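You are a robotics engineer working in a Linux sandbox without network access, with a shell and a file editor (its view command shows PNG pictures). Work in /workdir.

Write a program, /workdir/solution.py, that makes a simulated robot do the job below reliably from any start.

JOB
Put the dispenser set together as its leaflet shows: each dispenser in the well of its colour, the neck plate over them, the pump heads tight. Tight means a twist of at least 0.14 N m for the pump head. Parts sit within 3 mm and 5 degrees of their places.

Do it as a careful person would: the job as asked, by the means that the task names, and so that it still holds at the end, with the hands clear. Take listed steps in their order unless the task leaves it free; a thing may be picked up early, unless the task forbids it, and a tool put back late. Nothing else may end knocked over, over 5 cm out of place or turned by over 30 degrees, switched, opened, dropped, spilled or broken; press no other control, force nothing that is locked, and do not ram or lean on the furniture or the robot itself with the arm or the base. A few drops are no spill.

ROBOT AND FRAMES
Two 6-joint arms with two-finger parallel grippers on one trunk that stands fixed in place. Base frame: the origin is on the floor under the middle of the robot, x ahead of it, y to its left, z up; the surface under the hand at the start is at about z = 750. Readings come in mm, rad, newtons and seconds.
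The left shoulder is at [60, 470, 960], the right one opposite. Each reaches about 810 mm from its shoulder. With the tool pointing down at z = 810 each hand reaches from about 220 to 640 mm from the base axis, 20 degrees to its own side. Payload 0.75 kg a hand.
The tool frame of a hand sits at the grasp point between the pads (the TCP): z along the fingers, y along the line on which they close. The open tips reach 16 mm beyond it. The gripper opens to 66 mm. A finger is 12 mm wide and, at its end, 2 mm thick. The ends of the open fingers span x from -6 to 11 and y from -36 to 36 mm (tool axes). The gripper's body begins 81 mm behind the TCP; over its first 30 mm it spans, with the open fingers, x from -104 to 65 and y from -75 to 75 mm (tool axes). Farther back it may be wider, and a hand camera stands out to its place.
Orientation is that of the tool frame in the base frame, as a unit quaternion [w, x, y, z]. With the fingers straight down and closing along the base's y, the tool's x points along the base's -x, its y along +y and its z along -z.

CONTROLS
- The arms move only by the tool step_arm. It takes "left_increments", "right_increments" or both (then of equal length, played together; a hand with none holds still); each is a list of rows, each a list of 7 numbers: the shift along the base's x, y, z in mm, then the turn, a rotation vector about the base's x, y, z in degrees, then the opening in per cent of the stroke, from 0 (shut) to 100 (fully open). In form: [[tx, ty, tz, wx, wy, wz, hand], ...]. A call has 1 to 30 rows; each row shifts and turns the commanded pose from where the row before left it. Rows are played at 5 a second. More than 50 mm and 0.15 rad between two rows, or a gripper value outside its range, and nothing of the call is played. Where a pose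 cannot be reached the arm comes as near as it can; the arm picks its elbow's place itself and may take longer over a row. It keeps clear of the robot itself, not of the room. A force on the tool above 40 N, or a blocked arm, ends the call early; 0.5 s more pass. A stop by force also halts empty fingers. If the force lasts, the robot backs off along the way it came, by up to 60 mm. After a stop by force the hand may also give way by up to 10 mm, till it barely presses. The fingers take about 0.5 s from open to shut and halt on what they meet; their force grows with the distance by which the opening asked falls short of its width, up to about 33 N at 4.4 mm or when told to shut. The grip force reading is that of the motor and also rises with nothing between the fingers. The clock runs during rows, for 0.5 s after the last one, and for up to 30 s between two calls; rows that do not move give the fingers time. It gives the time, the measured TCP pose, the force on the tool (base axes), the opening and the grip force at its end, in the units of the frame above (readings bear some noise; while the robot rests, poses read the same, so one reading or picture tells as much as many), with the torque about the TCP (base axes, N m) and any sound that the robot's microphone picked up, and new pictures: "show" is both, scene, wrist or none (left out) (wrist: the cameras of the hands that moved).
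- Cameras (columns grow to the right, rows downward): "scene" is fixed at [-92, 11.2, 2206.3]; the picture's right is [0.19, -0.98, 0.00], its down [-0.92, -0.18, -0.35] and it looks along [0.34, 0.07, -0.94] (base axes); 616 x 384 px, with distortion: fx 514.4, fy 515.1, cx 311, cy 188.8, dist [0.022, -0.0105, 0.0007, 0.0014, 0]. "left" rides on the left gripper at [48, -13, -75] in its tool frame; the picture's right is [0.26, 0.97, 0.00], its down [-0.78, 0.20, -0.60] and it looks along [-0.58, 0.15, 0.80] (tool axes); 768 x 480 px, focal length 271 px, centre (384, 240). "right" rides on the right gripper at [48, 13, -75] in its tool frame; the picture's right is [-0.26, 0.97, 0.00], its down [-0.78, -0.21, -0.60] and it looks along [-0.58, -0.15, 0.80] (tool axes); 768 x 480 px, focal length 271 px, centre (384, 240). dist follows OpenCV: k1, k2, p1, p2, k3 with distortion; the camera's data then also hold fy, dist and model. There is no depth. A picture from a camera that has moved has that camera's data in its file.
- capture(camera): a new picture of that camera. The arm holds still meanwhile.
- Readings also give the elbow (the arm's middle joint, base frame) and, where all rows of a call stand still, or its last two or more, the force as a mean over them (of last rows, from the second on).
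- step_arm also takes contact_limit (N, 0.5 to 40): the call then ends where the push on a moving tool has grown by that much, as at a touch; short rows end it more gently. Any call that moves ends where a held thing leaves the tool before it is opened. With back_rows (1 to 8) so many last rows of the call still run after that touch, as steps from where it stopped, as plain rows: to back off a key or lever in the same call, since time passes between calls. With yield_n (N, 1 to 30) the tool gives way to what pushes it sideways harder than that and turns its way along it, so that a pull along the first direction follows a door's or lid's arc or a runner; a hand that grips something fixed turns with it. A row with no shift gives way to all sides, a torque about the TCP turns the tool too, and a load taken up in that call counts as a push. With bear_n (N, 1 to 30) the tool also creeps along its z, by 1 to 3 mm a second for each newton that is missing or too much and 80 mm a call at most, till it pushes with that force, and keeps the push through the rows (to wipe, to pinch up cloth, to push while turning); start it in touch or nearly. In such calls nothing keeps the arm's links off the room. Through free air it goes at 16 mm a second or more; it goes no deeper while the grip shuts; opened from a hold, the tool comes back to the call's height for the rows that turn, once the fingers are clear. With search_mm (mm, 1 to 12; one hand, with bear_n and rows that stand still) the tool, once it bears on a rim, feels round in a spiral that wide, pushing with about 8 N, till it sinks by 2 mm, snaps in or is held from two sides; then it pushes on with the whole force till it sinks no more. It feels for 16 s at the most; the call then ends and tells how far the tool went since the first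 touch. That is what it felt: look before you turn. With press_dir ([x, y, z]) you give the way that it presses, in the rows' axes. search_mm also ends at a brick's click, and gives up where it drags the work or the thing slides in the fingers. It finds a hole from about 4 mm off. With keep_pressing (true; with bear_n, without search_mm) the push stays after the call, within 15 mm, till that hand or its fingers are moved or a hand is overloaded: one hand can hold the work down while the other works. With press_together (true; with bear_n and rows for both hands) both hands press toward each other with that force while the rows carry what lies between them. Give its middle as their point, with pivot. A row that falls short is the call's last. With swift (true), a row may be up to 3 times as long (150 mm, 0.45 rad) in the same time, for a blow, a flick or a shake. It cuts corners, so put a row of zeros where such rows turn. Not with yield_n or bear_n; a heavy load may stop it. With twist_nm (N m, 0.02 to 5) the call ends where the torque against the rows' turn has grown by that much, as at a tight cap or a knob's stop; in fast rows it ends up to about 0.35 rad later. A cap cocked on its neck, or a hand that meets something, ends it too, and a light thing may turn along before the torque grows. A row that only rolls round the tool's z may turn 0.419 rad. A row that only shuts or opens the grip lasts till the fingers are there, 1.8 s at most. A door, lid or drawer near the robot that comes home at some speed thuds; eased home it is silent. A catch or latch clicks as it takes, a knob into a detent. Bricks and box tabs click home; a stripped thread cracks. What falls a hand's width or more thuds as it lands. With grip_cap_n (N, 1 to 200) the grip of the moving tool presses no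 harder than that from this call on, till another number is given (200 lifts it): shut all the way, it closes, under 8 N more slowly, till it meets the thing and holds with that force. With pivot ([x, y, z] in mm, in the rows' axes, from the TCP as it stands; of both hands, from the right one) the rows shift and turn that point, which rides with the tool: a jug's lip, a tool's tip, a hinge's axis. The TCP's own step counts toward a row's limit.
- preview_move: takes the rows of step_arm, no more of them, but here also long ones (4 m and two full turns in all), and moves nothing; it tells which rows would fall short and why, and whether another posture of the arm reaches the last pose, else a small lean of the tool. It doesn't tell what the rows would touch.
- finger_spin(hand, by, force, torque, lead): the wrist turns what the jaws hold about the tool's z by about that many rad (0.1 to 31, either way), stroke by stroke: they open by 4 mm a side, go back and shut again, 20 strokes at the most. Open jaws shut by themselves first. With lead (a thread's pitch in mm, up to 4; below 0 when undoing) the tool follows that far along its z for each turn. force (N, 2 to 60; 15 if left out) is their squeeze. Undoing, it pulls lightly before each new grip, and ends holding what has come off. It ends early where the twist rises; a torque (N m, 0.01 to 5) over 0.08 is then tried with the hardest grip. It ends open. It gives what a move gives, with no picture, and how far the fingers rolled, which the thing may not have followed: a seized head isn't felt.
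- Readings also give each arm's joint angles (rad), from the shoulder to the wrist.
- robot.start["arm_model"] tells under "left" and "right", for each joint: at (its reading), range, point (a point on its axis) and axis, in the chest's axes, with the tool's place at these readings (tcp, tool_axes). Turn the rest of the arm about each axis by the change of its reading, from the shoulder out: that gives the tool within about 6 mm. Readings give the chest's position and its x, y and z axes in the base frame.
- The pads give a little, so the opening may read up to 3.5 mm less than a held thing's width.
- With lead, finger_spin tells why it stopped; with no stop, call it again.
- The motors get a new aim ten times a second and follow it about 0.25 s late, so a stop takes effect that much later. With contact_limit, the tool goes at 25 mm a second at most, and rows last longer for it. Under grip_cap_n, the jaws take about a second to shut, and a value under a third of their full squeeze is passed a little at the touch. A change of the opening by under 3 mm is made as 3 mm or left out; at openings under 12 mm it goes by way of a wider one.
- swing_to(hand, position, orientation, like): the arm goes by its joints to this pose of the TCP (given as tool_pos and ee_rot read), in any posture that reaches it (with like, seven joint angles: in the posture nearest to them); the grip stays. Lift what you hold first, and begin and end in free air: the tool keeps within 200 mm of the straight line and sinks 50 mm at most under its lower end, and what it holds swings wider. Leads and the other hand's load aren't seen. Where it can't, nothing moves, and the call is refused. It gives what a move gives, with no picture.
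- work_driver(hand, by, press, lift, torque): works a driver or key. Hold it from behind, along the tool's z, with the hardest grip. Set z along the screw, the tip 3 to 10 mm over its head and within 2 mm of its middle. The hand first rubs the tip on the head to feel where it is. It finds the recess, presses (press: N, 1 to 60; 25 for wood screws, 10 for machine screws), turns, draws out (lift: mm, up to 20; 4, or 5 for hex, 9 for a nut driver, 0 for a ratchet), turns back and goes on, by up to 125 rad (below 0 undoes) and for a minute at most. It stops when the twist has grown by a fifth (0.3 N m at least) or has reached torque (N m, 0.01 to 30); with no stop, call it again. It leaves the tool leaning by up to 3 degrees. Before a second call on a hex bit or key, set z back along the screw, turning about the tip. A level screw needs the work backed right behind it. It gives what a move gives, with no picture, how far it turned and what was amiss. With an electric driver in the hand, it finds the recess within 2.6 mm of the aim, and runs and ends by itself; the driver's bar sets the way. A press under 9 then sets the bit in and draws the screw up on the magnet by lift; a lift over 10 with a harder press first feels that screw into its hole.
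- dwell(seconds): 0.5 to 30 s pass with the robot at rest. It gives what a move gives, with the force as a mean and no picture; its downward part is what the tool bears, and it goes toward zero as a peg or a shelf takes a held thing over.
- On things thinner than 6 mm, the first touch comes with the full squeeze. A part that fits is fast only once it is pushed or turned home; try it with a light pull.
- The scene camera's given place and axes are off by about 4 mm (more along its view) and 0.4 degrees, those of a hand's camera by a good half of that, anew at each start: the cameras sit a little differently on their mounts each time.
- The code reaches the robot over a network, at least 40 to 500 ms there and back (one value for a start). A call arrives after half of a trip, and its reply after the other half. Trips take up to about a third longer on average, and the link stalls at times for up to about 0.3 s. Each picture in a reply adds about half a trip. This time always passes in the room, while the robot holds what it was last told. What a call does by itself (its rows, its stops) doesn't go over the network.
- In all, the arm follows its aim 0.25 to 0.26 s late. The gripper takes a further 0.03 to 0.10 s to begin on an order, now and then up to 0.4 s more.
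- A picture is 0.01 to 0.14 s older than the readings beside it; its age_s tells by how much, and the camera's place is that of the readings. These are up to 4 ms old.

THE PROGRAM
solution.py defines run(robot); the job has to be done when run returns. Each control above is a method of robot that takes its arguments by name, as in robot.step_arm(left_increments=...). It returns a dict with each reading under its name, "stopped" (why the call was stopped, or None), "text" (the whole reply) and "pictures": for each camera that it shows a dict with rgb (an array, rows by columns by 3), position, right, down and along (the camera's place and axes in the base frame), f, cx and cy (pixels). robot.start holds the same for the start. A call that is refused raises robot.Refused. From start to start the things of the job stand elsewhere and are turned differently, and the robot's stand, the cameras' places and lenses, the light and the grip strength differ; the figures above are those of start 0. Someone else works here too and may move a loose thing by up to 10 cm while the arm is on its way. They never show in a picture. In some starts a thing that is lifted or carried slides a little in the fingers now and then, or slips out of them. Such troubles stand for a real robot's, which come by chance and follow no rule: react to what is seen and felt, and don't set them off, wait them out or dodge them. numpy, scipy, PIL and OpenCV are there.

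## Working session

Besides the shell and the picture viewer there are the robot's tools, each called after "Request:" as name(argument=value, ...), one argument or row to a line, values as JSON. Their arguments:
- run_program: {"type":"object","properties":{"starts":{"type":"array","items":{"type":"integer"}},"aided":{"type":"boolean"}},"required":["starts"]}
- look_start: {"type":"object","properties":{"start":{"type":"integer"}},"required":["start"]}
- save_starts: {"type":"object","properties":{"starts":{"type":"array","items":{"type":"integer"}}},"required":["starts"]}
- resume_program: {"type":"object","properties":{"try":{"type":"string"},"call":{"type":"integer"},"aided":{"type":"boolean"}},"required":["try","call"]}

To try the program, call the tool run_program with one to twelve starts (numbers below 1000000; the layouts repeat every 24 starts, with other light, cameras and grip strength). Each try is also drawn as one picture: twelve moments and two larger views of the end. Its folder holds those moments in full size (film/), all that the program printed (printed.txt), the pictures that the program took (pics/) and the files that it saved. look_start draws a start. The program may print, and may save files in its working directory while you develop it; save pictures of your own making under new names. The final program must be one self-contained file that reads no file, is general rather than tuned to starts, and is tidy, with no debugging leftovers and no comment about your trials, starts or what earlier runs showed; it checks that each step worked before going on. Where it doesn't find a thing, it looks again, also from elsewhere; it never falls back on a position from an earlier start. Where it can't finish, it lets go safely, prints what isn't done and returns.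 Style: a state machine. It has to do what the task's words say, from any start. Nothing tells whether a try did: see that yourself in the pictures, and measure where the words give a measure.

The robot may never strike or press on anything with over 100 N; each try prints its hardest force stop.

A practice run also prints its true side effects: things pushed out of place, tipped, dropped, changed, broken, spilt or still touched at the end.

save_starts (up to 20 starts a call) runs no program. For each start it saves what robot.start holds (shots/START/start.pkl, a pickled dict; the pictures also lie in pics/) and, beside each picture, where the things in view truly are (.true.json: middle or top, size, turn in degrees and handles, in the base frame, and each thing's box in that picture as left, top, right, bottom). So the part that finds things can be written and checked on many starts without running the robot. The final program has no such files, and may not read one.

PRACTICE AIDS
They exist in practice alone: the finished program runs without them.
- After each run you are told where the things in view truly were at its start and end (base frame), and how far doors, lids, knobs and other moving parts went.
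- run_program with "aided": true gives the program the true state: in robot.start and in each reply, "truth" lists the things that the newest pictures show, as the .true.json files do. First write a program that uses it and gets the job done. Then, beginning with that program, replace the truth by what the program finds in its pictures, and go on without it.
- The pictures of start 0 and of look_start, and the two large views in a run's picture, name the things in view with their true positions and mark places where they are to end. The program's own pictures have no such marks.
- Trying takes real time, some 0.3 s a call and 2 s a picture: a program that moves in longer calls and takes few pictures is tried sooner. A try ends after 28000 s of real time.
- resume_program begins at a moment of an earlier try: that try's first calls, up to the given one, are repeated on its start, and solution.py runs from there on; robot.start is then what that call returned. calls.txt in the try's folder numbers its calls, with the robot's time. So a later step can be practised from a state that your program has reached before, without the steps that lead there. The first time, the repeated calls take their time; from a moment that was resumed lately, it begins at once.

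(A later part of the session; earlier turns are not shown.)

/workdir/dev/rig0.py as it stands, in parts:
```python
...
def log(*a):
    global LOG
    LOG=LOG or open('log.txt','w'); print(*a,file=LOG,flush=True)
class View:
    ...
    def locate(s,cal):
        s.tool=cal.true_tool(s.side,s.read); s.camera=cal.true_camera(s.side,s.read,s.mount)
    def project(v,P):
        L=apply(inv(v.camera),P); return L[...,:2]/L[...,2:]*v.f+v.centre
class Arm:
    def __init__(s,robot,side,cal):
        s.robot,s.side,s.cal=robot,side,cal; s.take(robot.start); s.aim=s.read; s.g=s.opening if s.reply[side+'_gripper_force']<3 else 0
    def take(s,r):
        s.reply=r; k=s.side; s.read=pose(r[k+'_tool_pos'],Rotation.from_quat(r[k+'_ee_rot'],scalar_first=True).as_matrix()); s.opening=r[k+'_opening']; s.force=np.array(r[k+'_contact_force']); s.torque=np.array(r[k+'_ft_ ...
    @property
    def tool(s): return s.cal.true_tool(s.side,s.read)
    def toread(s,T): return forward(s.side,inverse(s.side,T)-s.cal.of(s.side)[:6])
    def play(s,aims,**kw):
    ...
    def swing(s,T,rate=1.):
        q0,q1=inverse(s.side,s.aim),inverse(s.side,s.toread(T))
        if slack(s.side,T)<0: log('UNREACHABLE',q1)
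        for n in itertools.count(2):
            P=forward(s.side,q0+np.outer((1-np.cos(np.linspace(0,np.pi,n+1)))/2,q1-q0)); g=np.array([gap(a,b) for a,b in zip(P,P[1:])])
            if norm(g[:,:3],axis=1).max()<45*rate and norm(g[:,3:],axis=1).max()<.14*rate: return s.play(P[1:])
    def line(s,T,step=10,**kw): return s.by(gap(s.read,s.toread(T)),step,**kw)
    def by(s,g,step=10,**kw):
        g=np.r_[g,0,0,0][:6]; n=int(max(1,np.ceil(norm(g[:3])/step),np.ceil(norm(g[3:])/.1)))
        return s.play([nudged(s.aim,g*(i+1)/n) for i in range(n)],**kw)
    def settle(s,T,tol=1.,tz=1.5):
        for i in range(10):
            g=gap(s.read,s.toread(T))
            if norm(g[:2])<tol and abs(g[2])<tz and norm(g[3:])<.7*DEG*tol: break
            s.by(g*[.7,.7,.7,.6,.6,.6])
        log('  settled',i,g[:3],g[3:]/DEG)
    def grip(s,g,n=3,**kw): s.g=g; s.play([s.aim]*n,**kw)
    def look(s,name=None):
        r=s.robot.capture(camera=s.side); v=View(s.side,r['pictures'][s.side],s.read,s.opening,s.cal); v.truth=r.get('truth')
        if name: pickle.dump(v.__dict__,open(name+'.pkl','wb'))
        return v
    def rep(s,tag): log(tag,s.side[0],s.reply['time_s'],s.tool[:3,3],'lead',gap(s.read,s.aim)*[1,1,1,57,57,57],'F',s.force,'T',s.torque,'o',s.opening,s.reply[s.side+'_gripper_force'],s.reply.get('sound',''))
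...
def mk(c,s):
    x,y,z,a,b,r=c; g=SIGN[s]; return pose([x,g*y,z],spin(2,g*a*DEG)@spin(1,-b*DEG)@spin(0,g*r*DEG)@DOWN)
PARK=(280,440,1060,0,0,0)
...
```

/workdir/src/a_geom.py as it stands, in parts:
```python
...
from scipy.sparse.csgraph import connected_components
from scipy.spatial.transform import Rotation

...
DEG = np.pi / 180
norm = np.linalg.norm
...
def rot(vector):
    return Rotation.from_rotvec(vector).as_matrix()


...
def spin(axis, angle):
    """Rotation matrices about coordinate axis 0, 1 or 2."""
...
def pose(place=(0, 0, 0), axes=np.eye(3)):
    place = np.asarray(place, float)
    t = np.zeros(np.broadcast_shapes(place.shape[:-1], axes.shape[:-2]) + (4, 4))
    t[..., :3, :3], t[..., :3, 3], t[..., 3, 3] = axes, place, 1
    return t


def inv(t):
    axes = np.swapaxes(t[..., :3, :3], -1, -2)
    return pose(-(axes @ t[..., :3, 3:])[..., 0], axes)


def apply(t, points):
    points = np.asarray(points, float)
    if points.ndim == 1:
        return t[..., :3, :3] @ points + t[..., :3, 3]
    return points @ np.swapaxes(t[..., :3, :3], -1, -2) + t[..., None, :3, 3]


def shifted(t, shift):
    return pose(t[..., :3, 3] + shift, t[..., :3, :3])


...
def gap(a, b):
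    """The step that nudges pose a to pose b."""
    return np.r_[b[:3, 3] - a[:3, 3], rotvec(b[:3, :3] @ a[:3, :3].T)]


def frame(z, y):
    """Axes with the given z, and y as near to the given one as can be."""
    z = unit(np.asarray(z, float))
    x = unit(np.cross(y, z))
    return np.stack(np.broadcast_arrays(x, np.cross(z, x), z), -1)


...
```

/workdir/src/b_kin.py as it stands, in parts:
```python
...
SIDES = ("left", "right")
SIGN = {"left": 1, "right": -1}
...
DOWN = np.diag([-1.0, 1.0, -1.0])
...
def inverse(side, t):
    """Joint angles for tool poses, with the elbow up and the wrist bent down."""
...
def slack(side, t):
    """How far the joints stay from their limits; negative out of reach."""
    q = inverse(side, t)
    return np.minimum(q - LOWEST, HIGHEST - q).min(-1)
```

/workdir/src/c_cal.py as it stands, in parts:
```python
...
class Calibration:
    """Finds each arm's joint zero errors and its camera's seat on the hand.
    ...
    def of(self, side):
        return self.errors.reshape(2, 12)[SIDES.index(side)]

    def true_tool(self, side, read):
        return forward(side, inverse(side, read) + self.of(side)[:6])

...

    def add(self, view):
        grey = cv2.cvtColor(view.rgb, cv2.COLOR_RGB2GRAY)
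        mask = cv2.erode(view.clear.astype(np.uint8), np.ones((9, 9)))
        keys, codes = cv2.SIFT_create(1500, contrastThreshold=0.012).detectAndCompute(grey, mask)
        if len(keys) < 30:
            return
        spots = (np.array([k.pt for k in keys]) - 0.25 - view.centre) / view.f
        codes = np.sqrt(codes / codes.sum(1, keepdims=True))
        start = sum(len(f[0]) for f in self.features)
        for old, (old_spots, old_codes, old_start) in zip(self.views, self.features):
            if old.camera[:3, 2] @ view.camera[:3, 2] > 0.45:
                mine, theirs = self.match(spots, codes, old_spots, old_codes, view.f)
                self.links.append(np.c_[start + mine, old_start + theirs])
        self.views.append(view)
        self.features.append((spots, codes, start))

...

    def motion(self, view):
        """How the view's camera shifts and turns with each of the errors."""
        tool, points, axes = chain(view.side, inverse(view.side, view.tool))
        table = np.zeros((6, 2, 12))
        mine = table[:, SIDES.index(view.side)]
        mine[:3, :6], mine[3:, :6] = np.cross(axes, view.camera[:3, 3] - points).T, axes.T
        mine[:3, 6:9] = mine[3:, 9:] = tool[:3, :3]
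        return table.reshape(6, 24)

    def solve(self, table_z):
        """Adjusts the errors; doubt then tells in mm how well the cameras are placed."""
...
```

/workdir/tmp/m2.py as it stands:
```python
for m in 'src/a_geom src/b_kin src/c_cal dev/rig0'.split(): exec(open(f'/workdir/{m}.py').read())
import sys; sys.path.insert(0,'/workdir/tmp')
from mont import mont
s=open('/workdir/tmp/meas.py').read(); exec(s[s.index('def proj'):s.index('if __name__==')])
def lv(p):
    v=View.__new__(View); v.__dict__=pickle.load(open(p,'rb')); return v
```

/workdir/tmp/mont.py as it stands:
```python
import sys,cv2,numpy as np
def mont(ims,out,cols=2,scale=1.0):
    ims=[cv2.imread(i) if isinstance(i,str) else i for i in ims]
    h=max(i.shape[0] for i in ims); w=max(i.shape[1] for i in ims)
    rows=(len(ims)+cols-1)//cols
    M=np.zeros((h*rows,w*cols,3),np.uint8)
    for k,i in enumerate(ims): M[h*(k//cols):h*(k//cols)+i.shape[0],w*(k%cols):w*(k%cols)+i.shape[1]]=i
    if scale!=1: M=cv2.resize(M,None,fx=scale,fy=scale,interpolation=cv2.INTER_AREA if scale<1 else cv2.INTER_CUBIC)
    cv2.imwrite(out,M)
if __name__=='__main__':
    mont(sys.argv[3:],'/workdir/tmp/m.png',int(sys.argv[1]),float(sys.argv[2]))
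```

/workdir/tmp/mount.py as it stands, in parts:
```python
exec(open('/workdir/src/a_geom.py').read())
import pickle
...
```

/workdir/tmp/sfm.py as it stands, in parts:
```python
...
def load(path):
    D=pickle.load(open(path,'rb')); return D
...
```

View /workdir/tmp/m.png

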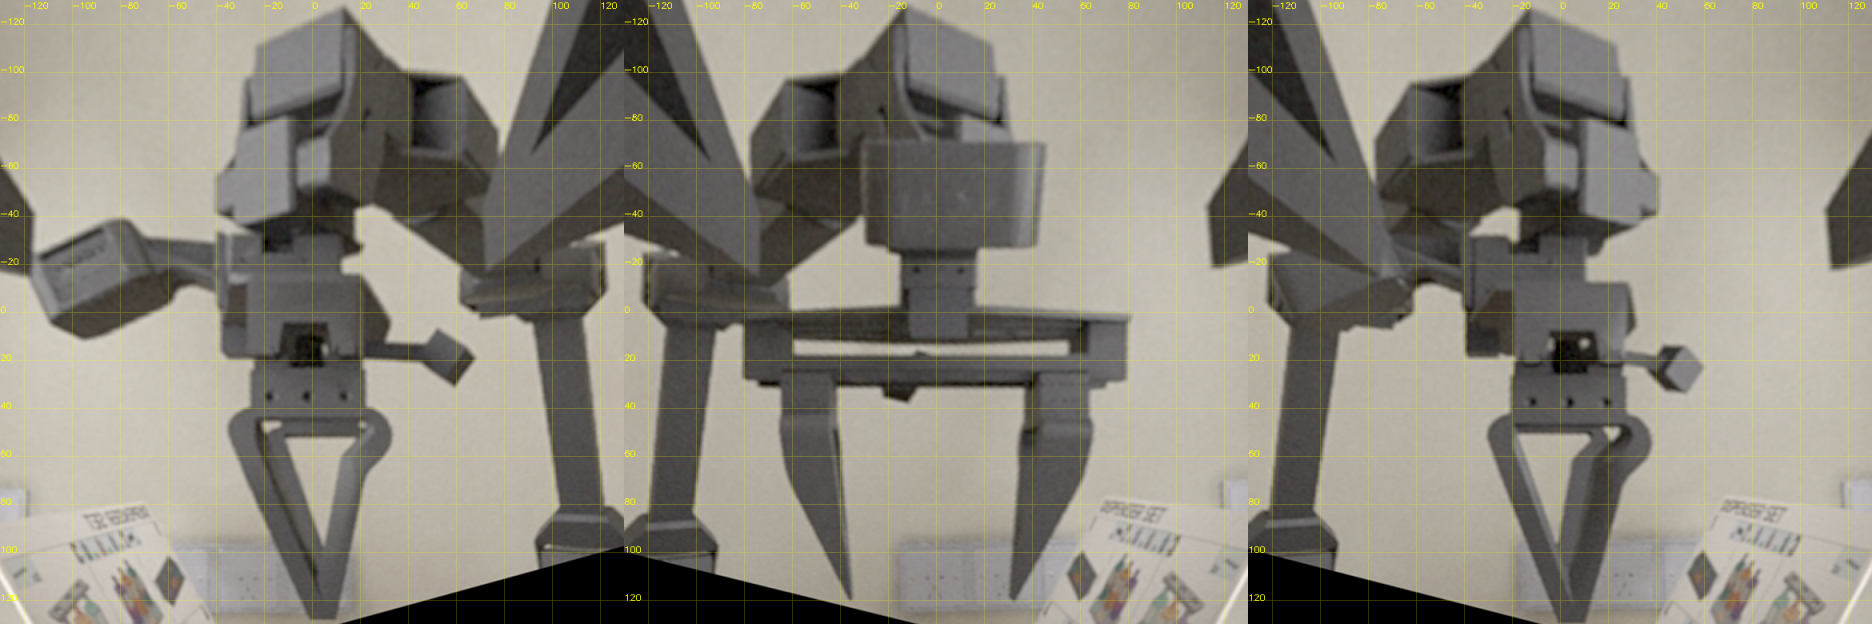

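```bash
cd /workdir
python3 - <<'E'
import re
s=open('/workdir/src/c_cal.py').read()
a=s.index('    def add(self, view):'); b=s.index('    def motion(self')
s=s[:a]+'''    def add(self, view, table_z):
        """Links the view's features, taken as seen from above, to the earlier views'."""
        corner, grain = np.array([60.0, -650.0]), 1.25
        ground = np.stack(np.meshgrid(corner[0] + grain * np.arange(720),
                                      corner[1] + grain * np.arange(1120), [table_z]), -1)[:, :, 0]
        colours, seen = view.sample(ground)
        grey = cv2.cvtColor(colours, cv2.COLOR_RGB2GRAY)
        grey = np.clip(110 * (grey / np.median(grey[seen])) ** 0.7, 0, 255).astype(np.uint8)
        sift = cv2.SIFT_create(1500, contrastThreshold=0.008, edgeThreshold=12)
        keys = sift.detect(grey, cv2.erode(seen.astype(np.uint8), np.ones((13, 13))))
        keys = {k.pt: cv2.KeyPoint(*k.pt, k.size, 0, k.response, k.octave) for k in keys}
        if len(keys) < 30:
            return
        keys, codes = sift.compute(grey, list(keys.values()))
        places = corner + grain * (np.array([k.pt for k in keys]) - 0.25)
        spots = (view.project(np.c_[places, np.full(len(keys), table_z)]) - view.centre) / view.f
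        codes = np.sqrt(codes / codes.sum(1, keepdims=True))
        start = sum(len(f[0]) for f in self.features)
        for old_spots, old_places, old_codes, old_start in self.features:
            mine, theirs = self.match(codes @ old_codes.T * (cdist(places, old_places) < 90))
            if len(mine) >= 12:
                _, agree = cv2.findEssentialMat(spots[mine], old_spots[theirs], np.eye(3),
                                                cv2.RANSAC, 0.999, 1 / view.f)
                if agree is not None and agree.sum() >= 10:
                    self.links.append(np.c_[start + mine, old_start + theirs][agree.ravel() > 0])
        self.views.append(view)
        self.features.append((spots, places, codes, start))

    @staticmethod
    def match(likeness):
        rows, best = np.arange(len(likeness)), likeness.argmax(1)
        mutual = likeness.argmax(0)[best] == rows
        first = likeness[rows, best]
        likeness[rows, best] = 0
        rows = rows[mutual & (first > 0.9) & (1 - first < 0.55 * (1 - likeness.max(1)))]
        return rows, best[rows]

'''+s[b:]
open('/workdir/src/c_cal.py','w').write(s)
s=open('/workdir/src/a_geom.py').read().replace("from scipy.spatial.transform","from scipy.spatial.distance import cdist\nfrom scipy.spatial.transform"); open('/workdir/src/a_geom.py','w').write(s)
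s=open('/workdir/dev/rig0.py').read().replace("class Arm:","""    def sample(v,P):
        L=apply(inv(v.camera),P); uv=(L[...,:2]/np.maximum(L[...,2:],1)*v.f+v.centre).astype('f4')
        return cv2.remap(v.rgb.astype('f4'),uv,None,cv2.INTER_LINEAR,borderMode=cv2.BORDER_REPLICATE),cv2.remap(v.clear.astype('u1'),uv,None,cv2.INTER_NEAREST)>0
class Arm:"""); open('/workdir/dev/rig0.py','w').write(s)
E
cat > tmp/ct2.py <<'E'
exec(open('/workdir/tmp/m2.py').read())
def cmp(a,c):
    out=[]
    for s in SIDES:
        Ts=[pose([380,SIGN[s]*y,z],rot(Z*a*SIGN[s])@rot(Y*b)@DOWN) for y in (30,200) for z in (770,880) for a in (0,-1.5) for b in (0,-.8)]
        g=np.array([gap(a.true_tool(s,T),c.true_tool(s,T)) for T in Ts]); out+=[norm(g[:,:3],axis=1).max(),norm(g[:,3:],axis=1).max()/DEG]
    return np.array(out)
def calib(V):
    cal=Calibration(); t=time.time()
    for v in V: v.locate(cal); cal.add(v,755)
    cal.solve(755); z=cal.points[:,2]; print(round(time.time()-t),cal.ninl,round(cal.doubt,2),np.median(z[(z>754)&(z<762)]).round(1),end=' '); return cal
c=calib([lv(f'/workdir/runs/008_start18/s_{s}{i}.pkl') for s in SIDES for i in range(10)]); print(); pickle.dump(c.errors,open('/workdir/tmp/err18.pkl','wb'))
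for s in SIDES: e=c.of(s); print('  ',e[:6]/DEG,e[6:9],e[9:]/DEG)
rng=np.random.default_rng(0)
for st in (0,9):
    V=pickle.load(open(f'/workdir/runs/005_start{st}/cal.pkl','rb'))['out']; full=Calibration(); full.errors=pickle.load(open(f'/workdir/runs/005_start{st}/err.pkl','rb'))
    V=[View(v['side'],v['pic'],pose(v['read'][v['side']+'_tool_pos'],Rotation.from_quat(v['read'][v['side']+'_ee_rot'],scalar_first=True).as_matrix()),66,full) for v in V]
    for k in range(3):
        idx=np.r_[rng.choice(30,10,False),30+rng.choice(30,10,False)]; print(cmp(full,calib([V[i] for i in idx])))
E
python3 tmp/ct2.py;  python3 tmp/mont.py 5 .5 $(ls runs/008_start18/pics/*.png | sed -n 4,23p)
```

```text
10 978 0.6 757.2 
   [-1.1   0.29 -0.67  2.5  -0.46 -1.14] [ 1.63 -2.67  1.04] [ 0.31 -0.16  0.01]
   [-0.86 -0.28 -0.19  1.91  0.58  0.  ] [ 1.75  1.08 -0.15] [-0.12  0.19 -0.01]
11 3156 0.36 758.5 [1.02 0.11 0.9  0.11]
10 3028 0.3 758.8 [1.12 0.15 0.55 0.08]
9 2175 0.38 757.8 [0.8  0.11 0.5  0.07]
8 917 0.84 757.4 [0.87 0.06 1.02 0.11]
8 1394 0.61 757.8 [0.89 0.1  0.56 0.08]
8 1930 0.58 757.5 [0.92 0.17 0.34 0.08]
```

View /workdir/tmp/m.png

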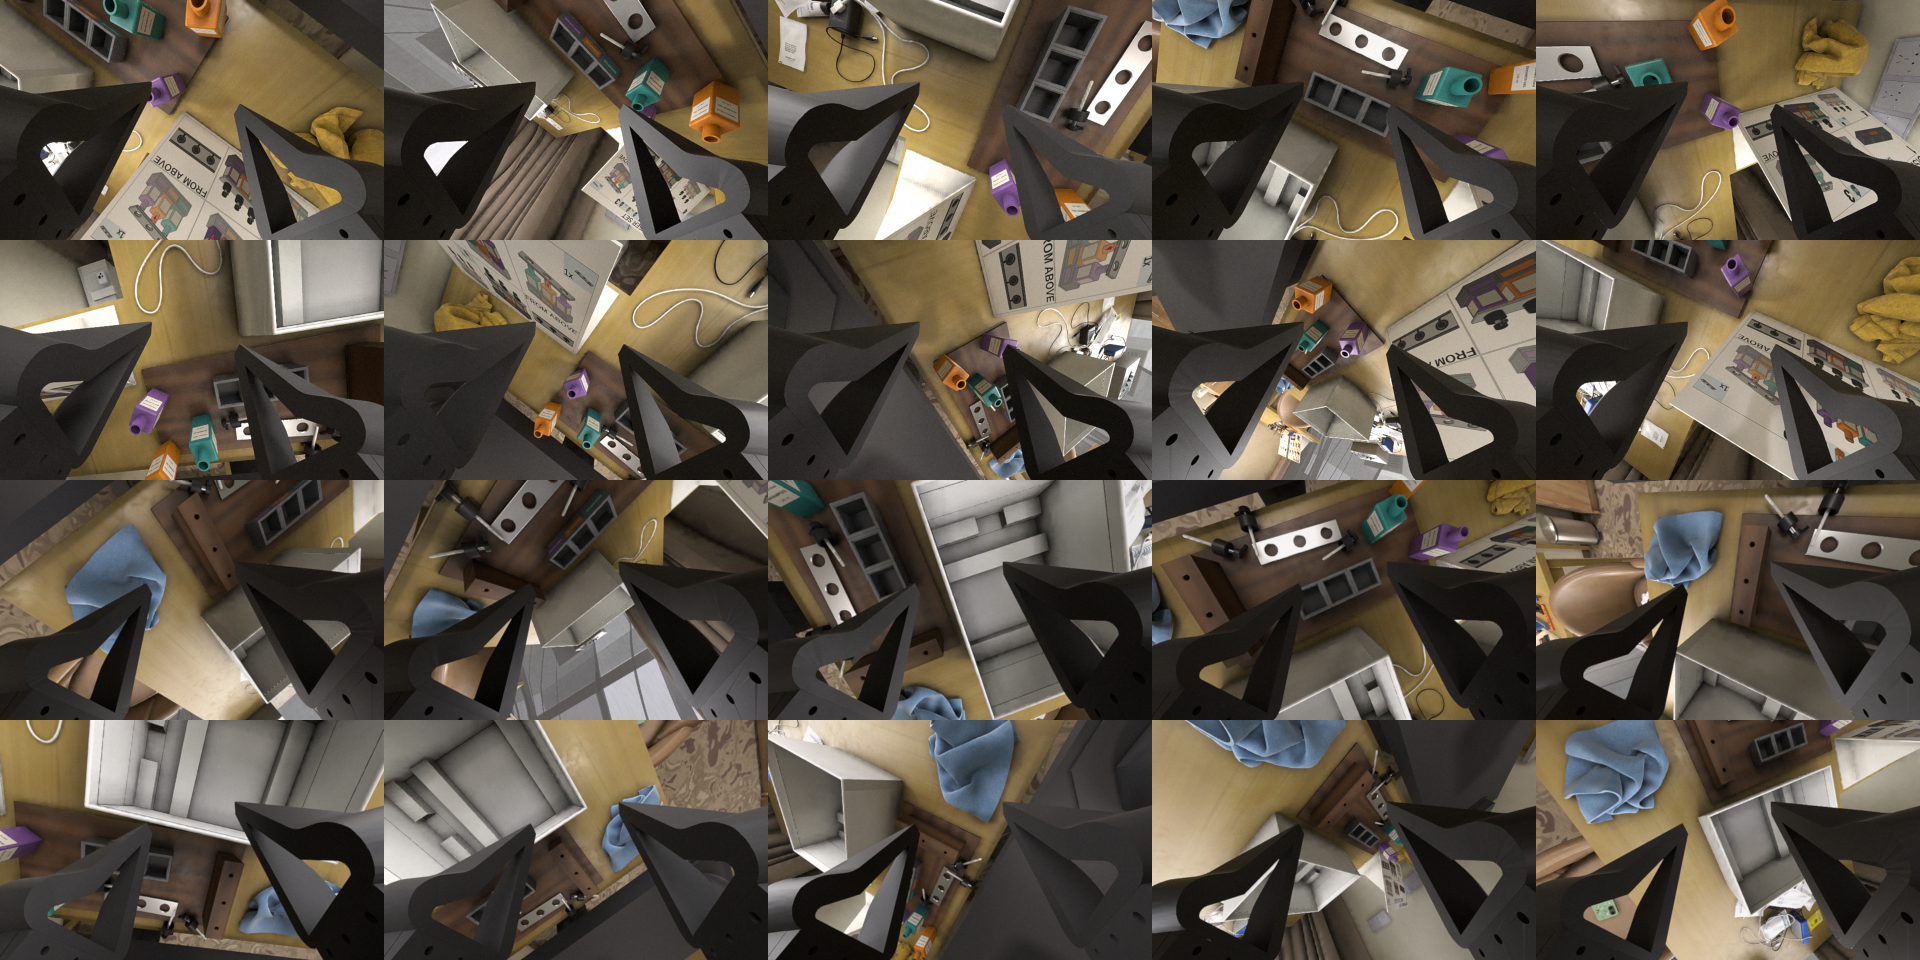

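```bash
cd /workdir; cat >> dev/rig0.py <<'E'
def T_(a,name,near=None):
    c=[t for t in a.reply['truth'] if name in t['name']]
    return min(c,key=lambda t:0 if near is None else norm(np.array(t['centre'])-near))
def tl(a,*names,near=None):
    for n in names:
        try: t=T_(a,n,near)
        except ValueError: continue
        log('   T',t['name'],t['centre'],t['yaw'],t['tilt'],{k:t[k] for k in t if k not in ('name','centre','size','yaw','tilt','foot_top_z')} or '')
def setup(robot,n):
    cal=Calibration(); cal.errors=pickle.load(open(f'/workdir/tmp/err{n}.pkl','rb')); return [Arm(robot,s,cal) for s in SIDES]
def G(p,yaw,tilt=0): return pose(p,spin(2,yaw*DEG)@spin(1,-tilt*DEG)@DOWN)
E
cat > mkx.sh <<'E'
cat src/a_geom.py src/b_kin.py src/c_cal.py dev/rig0.py - > solution.py
E
sh mkx.sh <<'E'
def run(robot):
    L,R=setup(robot,18)
    R.swing(mk(PARK,'right'))
    for name,p,yaw,y,tilt in [('shampoo',(314,128),-83,58,0),('shower',(254,230),-64,0,10),('lotion',(393,225),-123,-58,25)]:
        T=G([*p,831],yaw,tilt); L.swing(shifted(T,Z*140)); L.line(shifted(T,Z*60)); L.settle(shifted(T,Z*60),2,4); L.line(T); L.settle(T,1.5,2); L.rep('pre'); L.grip(0,5); L.rep('grip'); tl(L,name)
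        L.by(Z*140); L.rep('up'); tl(L,name)
        T=G([397,y,831],-90,tilt); L.swing(shifted(T,Z*140)); L.line(shifted(T,Z*55)); L.settle(shifted(T,Z*50)); L.look('b_'+name); L.rep('over'); tl(L,name)
        L.by(-Z*60,5,contact_limit=8); L.rep('in'); tl(L,name,'caddy'); L.grip(66,4); L.rep('open'); L.by(Z*130); tl(L,name,'caddy')
    T=G([280,-30,776],-93,10); L.swing(shifted(T,Z*180)); L.line(shifted(T,Z*30)); L.settle(shifted(T,Z*25)); L.look('pl0'); L.by(-Z*35,3,contact_limit=6); L.rep('touch'); L.settle(T,1.5,1); L.grip(0,5); L.rep('grip'); L.by(Z*150); tl(L,'plate')
    T=G([397,0,776+116],-90,10); L.swing(shifted(T,Z*30)); L.line(shifted(T,Z*10)); L.settle(shifted(T,Z*6)); L.look('pl1'); tl(L,'plate'); L.by(-Z*45,3,contact_limit=8); L.rep('in'); tl(L,'plate'); L.grip(66,4); L.by(Z*80); L.look('pl2'); tl(L,'plate','caddy')
    ax=rot(Z*169*DEG)@rot(X*99*DEG)@Z; P=pose([319,39,774],frame(ax,np.cross(Z,ax)))
    T=G(apply(P,[0,0,15.])+Z*3,79+180,35); Gr=inv(P)@T
    L.swing(shifted(T,Z*180)); L.line(shifted(T,Z*45)); L.settle(shifted(T,Z*40)); L.look('p0'); L.grip(48); L.line(T,5); L.settle(T,1.5); L.grip(0,5); L.rep('grip'); tl(L,'pump',near=T[:3,3]); L.by(Z*200); L.look('p1'); L.rep('up'); tl(L,'pump',near=L.tool[:3,3]); log((L.tool@inv(Gr))[:3,2:].T)
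    pickle.dump(Gr,open('/workdir/tmp/Gr.pkl','wb'))
E
```

```text
(no output)
```

Request:
run_program(
  starts=[18],
  aided=true,
)

```text
start 18: the program ran to its end; ended at 173 s after 109 calls; force stops 10, the hardest at 54 N; side effects: disp pump2 is still touched; picture: runs/009_start18/film.png
truly, at the start (base frame, mm): dispenser caddy middle [397.0, 0.0, 779.0], turned -90.0 degrees; shampoo dispenser middle [314.0, 128.0, 814.0], turned 97.0 degrees; shower gel dispenser middle [254.0, 230.0, 814.0], turned -154.0 degrees; body lotion dispenser middle [393.0, 225.0, 814.0], turned -123.0 degrees; neck plate middle [280.0, -30.0, 762.0], turned -93.0 degrees; pump head middle [319.0, 39.0, 774.0], turned 169.0 degrees; pump head middle [236.0, -169.0, 770.0], turned 138.0 degrees; pump head middle [235.0, -110.0, 765.0], turned -113.0 degrees; work board middle [352.0, 0.0, 785.0], turned -90.0 degrees; white box middle [612.0, -150.0, 825.0], turned -93.0 degrees; blue towel middle [337.0, -412.0, 771.0], its own corners [[343.0, -367.0, 753.0], [411.0, -479.0, 753.0], [342.0, -530.0, 758.0], [234.0, -327.0, 754.0]], 29% lying open
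truly, at the end (base frame, mm): dispenser caddy middle [399.0, -2.0, 779.0], turned -91.0 degrees; shampoo dispenser middle [400.0, 56.0, 822.0], turned 89.0 degrees; shower gel dispenser middle [399.0, -2.0, 822.0], turned 179.0 degrees; body lotion dispenser middle [398.0, -60.0, 822.0], turned -91.0 degrees; neck plate middle [399.0, -3.0, 858.0], turned -91.0 degrees; pump head middle [329.0, 41.0, 771.0], turned -139.0 degrees; pump head middle [236.0, -170.0, 771.0], turned 138.0 degrees; pump head middle [193.0, -121.0, 777.0], turned -153.0 degrees; work board middle [353.0, -1.0, 785.0], turned -90.0 degrees; blue towel middle [337.0, -412.0, 771.0], its own corners [[343.0, -367.0, 753.0], [411.0, -479.0, 753.0], [342.0, -530.0, 758.0], [234.0, -327.0, 754.0]], 29% lying open; white box middle [612.0, -150.0, 825.0], turned -93.0 degrees; thick USB cable middle [720.0, 66.0, 759.0]
```

```bash
cd /workdir; D=$(ls -d runs/*/ | tail -1); cat ${D}log.txt; python3 tmp/mont.py 4 .6 $(ls $D/pics/*.png | sed -n 4,11p)
```

```text
  settled 1 [-0.98 -0.59  1.07] [ 0.01 -0.18  0.19]
  settled 0 [ 0.99 -0.59 -1.86] [-0.04 -0.04 -0.03]
pre l 12.3 [313.04 128.62 832.87] lead [ 0.55 -3.   -5.58  0.32 -1.42 -0.02] F [ 0.  -0.4  2.5] T [ 0.09  0.1  -0.01] o 66.0 0.1 
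grip l 14.1 [313.74 128.67 832.4 ] lead [-0.15 -3.1  -5.08  0.23 -1.18 -0.02] F [-1.   0.6  5.5] T [-0.01  0.23 -0.01] o 43.9 32.9 
   T shampoo dispenser [311.0, 128.0, 815.0] 97.0 3 
up l 17.6 [313.37 129.7  956.1 ] lead [ 1.05 -2.9  11.62 -1.37 -2.51 -0.01] F [ 1.2 -1.4 -5. ] T [-0.15 -0.06  0.  ] o 43.9 33.2 
   T shampoo dispenser [311.0, 129.0, 939.0] 98.0 3 
  settled 4 [-0.71  0.09  0.96] [-0.13 -0.04  0.04]
over l 25.0 [397.71  57.91 880.03] lead [ 1.75 -5.18  3.83 -0.75 -2.02  0.  ] F [-3.   3.6 -1.8] T [ 0.13  0.12 -0.02] o 43.9 33.0 
   T shampoo dispenser [395.0, 57.0, 863.0] 90.0 3 
  stopped: stopped in row 5 (left hand): the force on the tool changed by as much as was asked; the commanded pose now lies on the row's line, as far along as the tool got
in l 26.8 [399.95  56.4  872.68] lead [0. 0. 0. 0. 0. 0.] F [-0.7  1.2 -2.3] T [-0.08 -0.16  0.  ] o 43.7 33.0 
   T shampoo dispenser [397.0, 56.0, 856.0] 90.0 2 
   T dispenser caddy [397.0, 0.0, 779.0] -90.0 0 
open l 28.5 [399.16  56.92 872.87] lead [ 0.8  -0.5  -0.2  -0.16 -0.16  0.  ] F [-0.5  1.6 -1.5] T [-0.07 -0.14  0.  ] o 65.6 0.0 
   T shampoo dispenser [397.0, 58.0, 822.0] 90.0 0 
   T dispenser caddy [397.0, 0.0, 779.0] -90.0 0 
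  settled 2 [ 0.75 -0.82  0.5 ] [0.05 0.06 0.24]
  settled 2 [ 0.25  0.78 -0.35] [ 0.33 -0.26  0.16]
pre l 42.1 [253.72 229.3  831.3 ] lead [  0.27   2.22 -12.04   0.53   0.5    0.2 ] F [ 1.  -1.2  2.5] T [ 0.08  0.06 -0.02] o 65.6 0.1 
grip l 44.0 [253.72 229.66 831.23] lead [  0.27   1.82 -11.94   0.49   0.63  -0.13] F [ 1.4 -0.1  9.7] T [ 0.09  0.35 -0.07] o 43.5 32.5 
   T shower gel dispenser [250.0, 229.0, 814.0] -154.0 1 
up l 47.4 [252.17 234.14 962.47] lead [ 3.87 -0.28 -2.34 -0.98 -0.46  0.28] F [ 0.5 -0.6 -4.9] T [-0.14 -0.06  0.02] o 43.5 32.8 
   T shower gel dispenser [249.0, 234.0, 945.0] -153.0 2 
  settled 1 [-0.05 -0.14 -0.37] [-0.18 -0.04  0.23]
over l 53.6 [397.07   0.15 881.37] lead [ 0.68 -0.3   2.57 -0.79 -0.71  0.07] F [ 3.3 -3.5 -1.2] T [ 0.14  0.05 -0.04] o 43.5 32.7 
   T shower gel dispenser [395.0, 0.0, 865.0] -180.0 1 
  stopped: stopped in row 6 (left hand): the force on the tool changed by as much as was asked; the commanded pose now lies on the row's line, as far along as the tool got
in l 55.7 [397.69   1.06 867.46] lead [0. 0. 0. 0. 0. 0.] F [-1.4  3.6 -3.8] T [-0.26 -0.23  0.09] o 43.5 33.1 
   T shower gel dispenser [395.0, 1.0, 851.0] 180.0 1 
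   T dispenser caddy [397.0, 0.0, 779.0] -90.0 0 
open l 58.2 [397.89   1.24 867.49] lead [-0.2  -0.2   0.   -0.    0.16 -0.02] F [-1.   1.1  0.1] T [-0.01  0.01  0.02] o 65.6 0.0 
   T shower gel dispenser [397.0, 0.0, 822.0] 180.0 0 
   T dispenser caddy [397.0, 0.0, 779.0] -90.0 0 
  settled 2 [ 0.53 -1.04  0.09] [ 0.11  0.08 -0.31]
  settled 2 [-0.61  0.7   0.3 ] [ 0.2  -0.02  0.21]
pre l 71.6 [393.57 224.29 830.67] lead [ -0.11   3.48 -12.39   1.66  -0.39  -0.14] F [ 1.3 -0.5  1.8] T [-0.02  0.08 -0.03] o 65.6 0.1 
grip l 73.5 [393.9  224.27 830.5 ] lead [ -0.41   3.48 -12.19   1.31  -0.54  -0.85] F [ 3.8 -0.3  5.9] T [-0.07  0.36 -0.06] o 43.7 33.1 
   T body lotion dispenser [391.0, 226.0, 814.0] -123.0 1 
up l 76.9 [391.9  226.5  955.45] lead [ 2.79  1.88  2.91  0.36 -1.93 -0.2 ] F [ 0.7 -0.4 -4.6] T [-0.14 -0.09  0.07] o 43.5 32.4 
   T body lotion dispenser [389.0, 229.0, 935.0] -122.0 3 
  settled 4 [-0.39 -0.08 -0.81] [ 0.12 -0.09  0.1 ]
over l 85.7 [397.39 -57.91 881.78] lead [ 3.26  1.51 -2.67 -0.02  0.09  0.09] F [-5.3  6.8 -1.1] T [-0.07 -0.11  0.03] o 43.7 32.8 
   T body lotion dispenser [395.0, -56.0, 855.0] -90.0 5 
  stopped: stopped in row 4 (left hand): the force on the tool changed by as much as was asked; the commanded pose now lies on the row's line, as far along as the tool got
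in l 87.3 [399.2  -56.8  880.37] lead [0. 0. 0. 0. 0. 0.] F [-4.   6.2 -2.2] T [-0.06  0.01  0.03] o 43.5 32.8 
   T body lotion dispenser [397.0, -55.0, 853.0] -90.0 3 
   T dispenser caddy [397.0, 0.0, 779.0] -90.0 0 
open l 89.0 [398.99 -57.4  880.45] lead [ 0.2   0.6  -0.1   0.08 -0.08  0.02] F [ 2.6 -4.3  0.5] T [ 0.13  0.07 -0.04] o 65.6 0.0 
   T body lotion dispenser [397.0, -58.0, 822.0] -90.0 0 
   T dispenser caddy [397.0, 0.0, 779.0] -90.0 0 
  settled 3 [-0.33  0.65 -0.66] [ 0.07  0.05 -0.1 ]
  stopped: stopped in row 12 (left hand): the force on the tool changed by as much as was asked; the commanded pose now lies on the row's line, as far along as the tool got
touch l 103.9 [282.11 -32.8  776.23] lead [0. 0. 0. 0. 0. 0.] F [-1.9  1.7  1.4] T [-0.12  0.05  0.05] o 65.6 0.0 
  settled 3 [-0.89  0.27  0.11] [0.18 0.07 0.  ]
grip l 108.3 [280.78 -29.49 776.01] lead [-2.92  2.09 -0.06  0.44  0.41  0.11] F [ 1.9 -3.9  1. ] T [-0.22 -0.2   0.01] o 41.1 33.2 
   T neck plate [278.0, -27.0, 897.0] -93.0 2 
  settled 9 [-1.02 -1.53  0.01] [-0.28  0.02 -0.22]
   T neck plate [396.0, 2.0, 884.0] -90.0 0 
  stopped: stopped in row 15 (left hand): the force on the tool changed by as much as was asked; the commanded pose now lies on the row's line, as far along as the tool got
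in l 127.2 [398.54  -0.86 872.48] lead [0. 0. 0. 0. 0. 0.] F [-2.2  3.  -0.6] T [-0.25 -0.06  0.04] o 41.1 32.5 
   T neck plate [396.0, -1.0, 858.0] -90.0 0 
   T neck plate [397.0, -1.0, 858.0] -90.0 0 
   T dispenser caddy [397.0, 0.0, 779.0] -90.0 0 
  stopped: stopped in row 3 (left hand): the force on the tool passed its limit at 44 N (the readings are from after the stop); the commanded pose is now the measured one
  stopped: stopped in row 2 (left hand): the force on the tool passed its limit at 44 N (the readings are from after the stop); the commanded pose is now the measured one
  stopped: stopped in row 3 (left hand): the force on the tool passed its limit at 43 N (the readings are from after the stop); the commanded pose is now the measured one
  stopped: stopped in row 3 (left hand): the force on the tool passed its limit at 41 N (the readings are from after the stop); the commanded pose is now the measured one
  stopped: stopped in row 3 (left hand): the force on the tool passed its limit at 40 N (the readings are from after the stop); the commanded pose is now the measured one
  settled 9 [  1.77  10.12 -28.55] [3.1  2.85 2.1 ]
  stopped: stopped in row 11 (left hand): the force on the tool passed its limit at 40 N (the readings are from after the stop); the commanded pose is now the measured one
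  stopped: stopped in row 2 (left hand): the force on the tool passed its limit at 54 N (the readings are from after the stop); the commanded pose is now the measured one
  stopped: stopped in row 2 (left hand): the force on the tool passed its limit at 44 N (the readings are from after the stop); the commanded pose is now the measured one
  stopped: stopped in row 2 (left hand): the force on the tool passed its limit at 42 N (the readings are from after the stop); the commanded pose is now the measured one
  stopped: stopped in row 2 (left hand): the force on the tool passed its limit at 40 N (the readings are from after the stop); the commanded pose is now the measured one
  settled 9 [ -5.76   4.55 -21.97] [2.2  2.51 0.83]
grip l 168.1 [325.96  44.23 798.84] lead [ -2.63   7.78 -17.58   1.84   0.76  -0.29] F [-5.1  4.5 16.1] T [-0.1  -0.8   0.71] o 0.0 25.8 
   T pump head [333.0, 47.0, 776.0] -178.0 102 
up l 172.7 [327.47  52.63 969.85] lead [-0.73  0.18 11.82 -0.92 -0.72 -0.07] F [ 0.2 -0.6 -3.2] T [-0.1  -0.07  0.06] o 0.0 25.6 
   T pump head [329.0, 41.0, 771.0] -139.0 90 
[[  0.18   0.97  -0.15]
 [324.85  38.05 969.09]]
```

View /workdir/tmp/m.png

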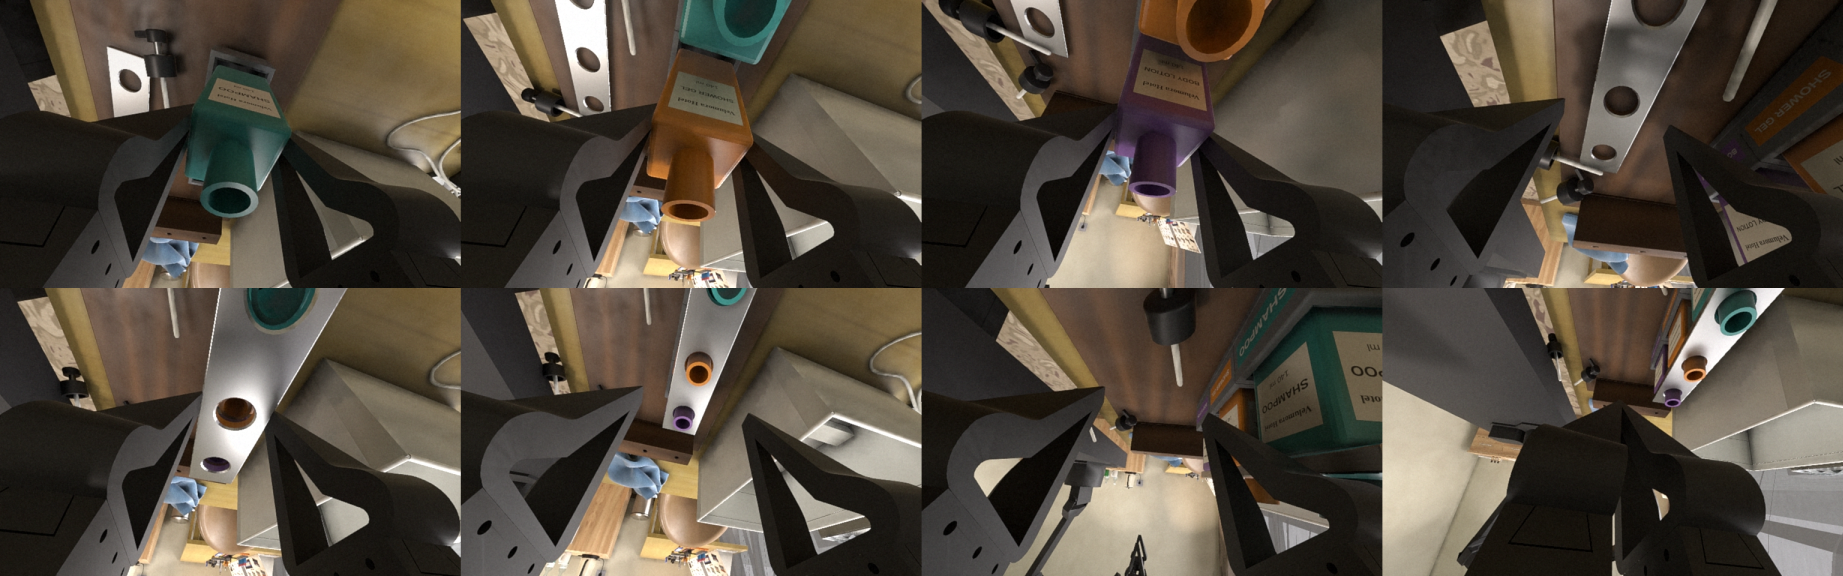

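```bash
cd /workdir
grep -n capture runs/009_start18/calls.txt | tr '\n' ' '
sh mkx.sh <<'E'
def run(robot):
    L,R=setup(robot,18)
    L.by(Z*80); L.swing(mk(PARK,'left'))
    ax=rot(Z*48*DEG)@X; P=pose([236,-170,771],frame(ax,np.cross(Z,ax)))
    T=G(apply(P,[0,0,15.])+Z*7,48,-20); Gr=inv(P)@shifted(T,-Z*2)
    R.swing(shifted(T,Z*180)); R.line(shifted(T,Z*45)); R.settle(shifted(T,Z*40)); R.look('p0'); R.grip(48); R.line(T,5); R.settle(T,1.5); R.grip(0,5); R.rep('grip'); tl(R,'pump',near=T[:3,3]); R.by(Z*200); R.look('p1'); R.rep('up'); tl(R,'pump',near=R.tool[:3,3])
    T=max([pose([397,0,878+46+8],spin(2,a*DEG))@Gr for a in range(0,360,10)],key=lambda T:min(slack('right',T),slack('right',shifted(T,-Z*60)),.2)+T[0,2]*.1); log(T,inverse('right',T))
    R.swing(shifted(T,Z*50)); R.line(shifted(T,Z*5)); R.settle(T); R.look('p2'); tl(R,'pump',near=R.tool[:3,3])
    L.swing(G([380,130,910],-80,35)); L.look('p3')
E
```

```text
14:14 25.1 s capture 30:30 53.8 s capture 49:49 85.8 s capture 58:58 100.7 s capture 77:77 123.4 s capture 81:81 131.7 s capture 94:94 149.9 s capture 109:109 172.9 s capture 
```

Request:
resume_program(
  try="runs/009_start18",
  call=80,
  aided=true,
)

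```text
start 18: the program ran to its end; ended at 187 s after 37 calls; force stops 1, the hardest at 40 N; side effects: disp pump1 is still touched; disp pump2 is still touched; picture: runs/010_start18/film.png
truly, at the start (base frame, mm): dispenser caddy middle [397.0, 0.0, 779.0], turned -90.0 degrees; shampoo dispenser middle [314.0, 128.0, 814.0], turned 97.0 degrees; shower gel dispenser middle [254.0, 230.0, 814.0], turned -154.0 degrees; body lotion dispenser middle [393.0, 225.0, 814.0], turned -123.0 degrees; neck plate middle [280.0, -30.0, 762.0], turned -93.0 degrees; pump head middle [319.0, 39.0, 774.0], turned 169.0 degrees; pump head middle [236.0, -169.0, 770.0], turned 138.0 degrees; pump head middle [235.0, -110.0, 765.0], turned -113.0 degrees; work board middle [352.0, 0.0, 785.0], turned -90.0 degrees; white box middle [612.0, -150.0, 825.0], turned -93.0 degrees; blue towel middle [337.0, -412.0, 771.0], its own corners [[343.0, -367.0, 753.0], [411.0, -479.0, 753.0], [342.0, -530.0, 758.0], [234.0, -327.0, 754.0]], 29% lying open
truly, at the end (base frame, mm): dispenser caddy middle [398.0, -17.0, 779.0], turned -88.0 degrees; shampoo dispenser middle [396.0, 41.0, 822.0], turned 92.0 degrees; shower gel dispenser middle [398.0, -17.0, 822.0], turned -179.0 degrees; body lotion dispenser middle [400.0, -75.0, 822.0], turned -88.0 degrees; neck plate middle [397.0, -17.0, 858.0], turned -88.0 degrees; pump head middle [320.0, 19.0, 775.0], turned 174.0 degrees; pump head middle [396.0, 5.0, 930.0], turned 147.0 degrees; pump head middle [195.0, -124.0, 777.0], turned -146.0 degrees; work board middle [353.0, -19.0, 785.0], turned -88.0 degrees; white box middle [612.0, -150.0, 825.0], turned -93.0 degrees; thick USB cable middle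 [720.0, 66.0, 759.0]; dispenser set leaflet middle [532.0, 485.0, 883.0], turned -90.0 degrees; camera base middle [784.0, -44.0, 760.0], turned -128.0 degrees; battery charger plug middle [789.0, 49.0, 755.0], turned 100.0 degrees
```

```bash
cd /workdir; D=$(ls -d runs/*/ | tail -1); cat ${D}log.txt; tail -2 $D/calls.txt; python3 tmp/mont.py 4 .6 $(ls $D/pics/*.png | tail -4)
```

```text
  settled 9 [ 0.73 -7.6  -4.4 ] [-1.76  0.47 -1.83]
  stopped: stopped in row 1 (right hand): the force on the tool passed its limit at 40 N (the readings are from after the stop); the commanded pose is now the measured one
  settled 9 [ 4.67 -7.92 -3.02] [-1.08  0.27 -1.14]
grip r 168.5 [ 252.23 -166.02  778.19] lead [  9.15 -19.9   -9.91  -1.76   0.83  -1.25] F [-2.2 10.3  9.2] T [-0.5  -0.34  0.07] o 28.4 32.5 
   T pump head [236.0, -175.0, 771.0] 133.0 90 
up r 173.2 [ 260.05 -186.63  959.83] lead [-0.05  0.    8.69  1.38 -0.97 -0.1 ] F [-0.2  1.1 -4. ] T [ 0.13 -0.06 -0.02] o 28.4 32.7 
   T pump head [245.0, -197.0, 954.0] 127.0 93 
[[ -0.34   0.     0.94 392.  ]
 [  0.     1.     0.     0.  ]
 [ -0.94   0.    -0.34 947.  ]
 [  0.     0.     0.     1.  ]] [ 1.27  0.65  1.43 -1.39  1.15  1.99]
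  settled 2 [-0.02 -0.44 -0.39] [-0.1   0.13 -0.05]
   T pump head [396.0, 5.0, 930.0] 147.0 4 
116 186.7 s step_arm
117 186.8 s capture
```

View /workdir/tmp/m.png

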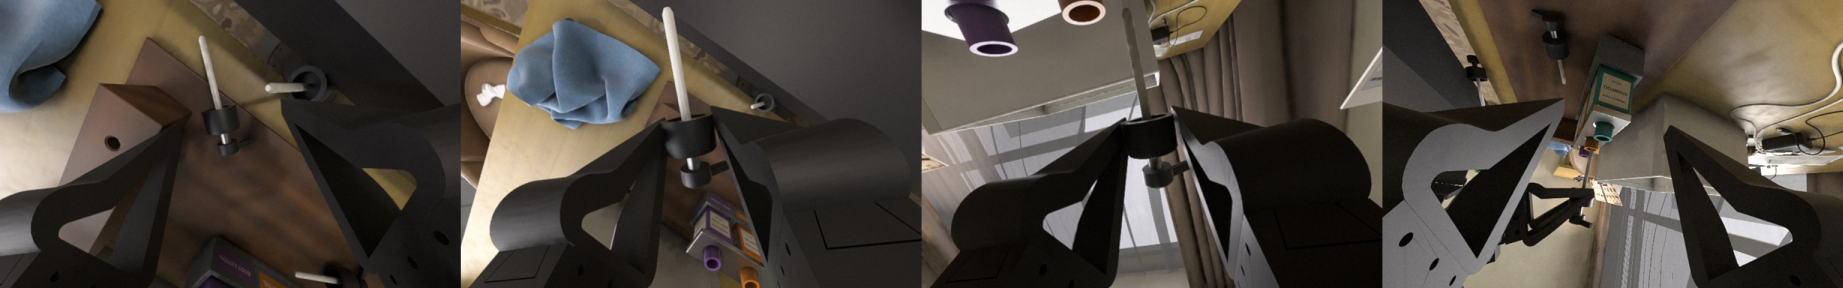

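```bash
cd /workdir; sh mkx.sh <<'E'
def run(robot):
    L,R=setup(robot,18); N=np.array([398,-17,890.])
    T=shifted(R.tool,[1,-23,0]); R.line(T); R.settle(T); R.look('p2')
    for i in range(6):
        R.by(-Z*10,4,contact_limit=14); R.rep('in'); tl(R,'pump',near=N)
    L.look('p3'); R.grip(66,4); tl(R,'pump',near=N); L.look('p4'); R.by(-R.tool[:3,2]*70); R.by(Z*60)
    T=G([398,-17,960],55-90); R.swing(shifted(T,Z*30)); R.settle(T); R.look('p5'); L.look(); tl(R,'pump','caddy',near=N)
E
```

```text
(no output)
```

Request:
resume_program(
  try="runs/010_start18",
  call=116,
  aided=true,
)

```text
start 18: the program ran to its end; ended at 218 s after 29 calls; force stops 1, the hardest at 40 N; side effects: disp pump2 is still touched; picture: runs/011_start18/film.png
truly, at the start (base frame, mm): dispenser caddy middle [397.0, 0.0, 779.0], turned -90.0 degrees; shampoo dispenser middle [314.0, 128.0, 814.0], turned 97.0 degrees; shower gel dispenser middle [254.0, 230.0, 814.0], turned -154.0 degrees; body lotion dispenser middle [393.0, 225.0, 814.0], turned -123.0 degrees; neck plate middle [280.0, -30.0, 762.0], turned -93.0 degrees; pump head middle [319.0, 39.0, 774.0], turned 169.0 degrees; pump head middle [236.0, -169.0, 770.0], turned 138.0 degrees; pump head middle [235.0, -110.0, 765.0], turned -113.0 degrees; work board middle [352.0, 0.0, 785.0], turned -90.0 degrees; white box middle [612.0, -150.0, 825.0], turned -93.0 degrees; blue towel middle [337.0, -412.0, 771.0], its own corners [[343.0, -367.0, 753.0], [411.0, -479.0, 753.0], [342.0, -530.0, 758.0], [234.0, -327.0, 754.0]], 29% lying open
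truly, at the end (base frame, mm): dispenser caddy middle [398.0, -17.0, 779.0], turned -88.0 degrees; shampoo dispenser middle [395.0, 41.0, 822.0], turned 92.0 degrees; shower gel dispenser middle [397.0, -17.0, 822.0], turned -178.0 degrees; body lotion dispenser middle [399.0, -75.0, 822.0], turned -88.0 degrees; neck plate middle [396.0, -17.0, 858.0], turned -88.0 degrees; pump head middle [320.0, 19.0, 775.0], turned 174.0 degrees; pump head middle [489.0, -90.0, 774.0], turned -117.0 degrees; pump head middle [194.0, -121.0, 777.0], turned -149.0 degrees; work board middle [353.0, -19.0, 785.0], turned -88.0 degrees; white box middle [613.0, -150.0, 825.0], turned -93.0 degrees; thick USB cable middle [720.0, 66.0, 759.0]; dispenser set leaflet middle [532.0, 485.0, 883.0], turned -90.0 degrees; camera base middle [784.0, -44.0, 760.0], turned -128.0 degrees; blue towel middle [337.0, -412.0, 771.0], its own corners [[343.0, -367.0, 753.0], [411.0, -479.0, 753.0], [342.0, -530.0, 758.0], [234.0, -327.0, 754.0]], 29% lying open; battery charger plug middle [789.0, 49.0, 755.0], turned 100.0 degrees
```

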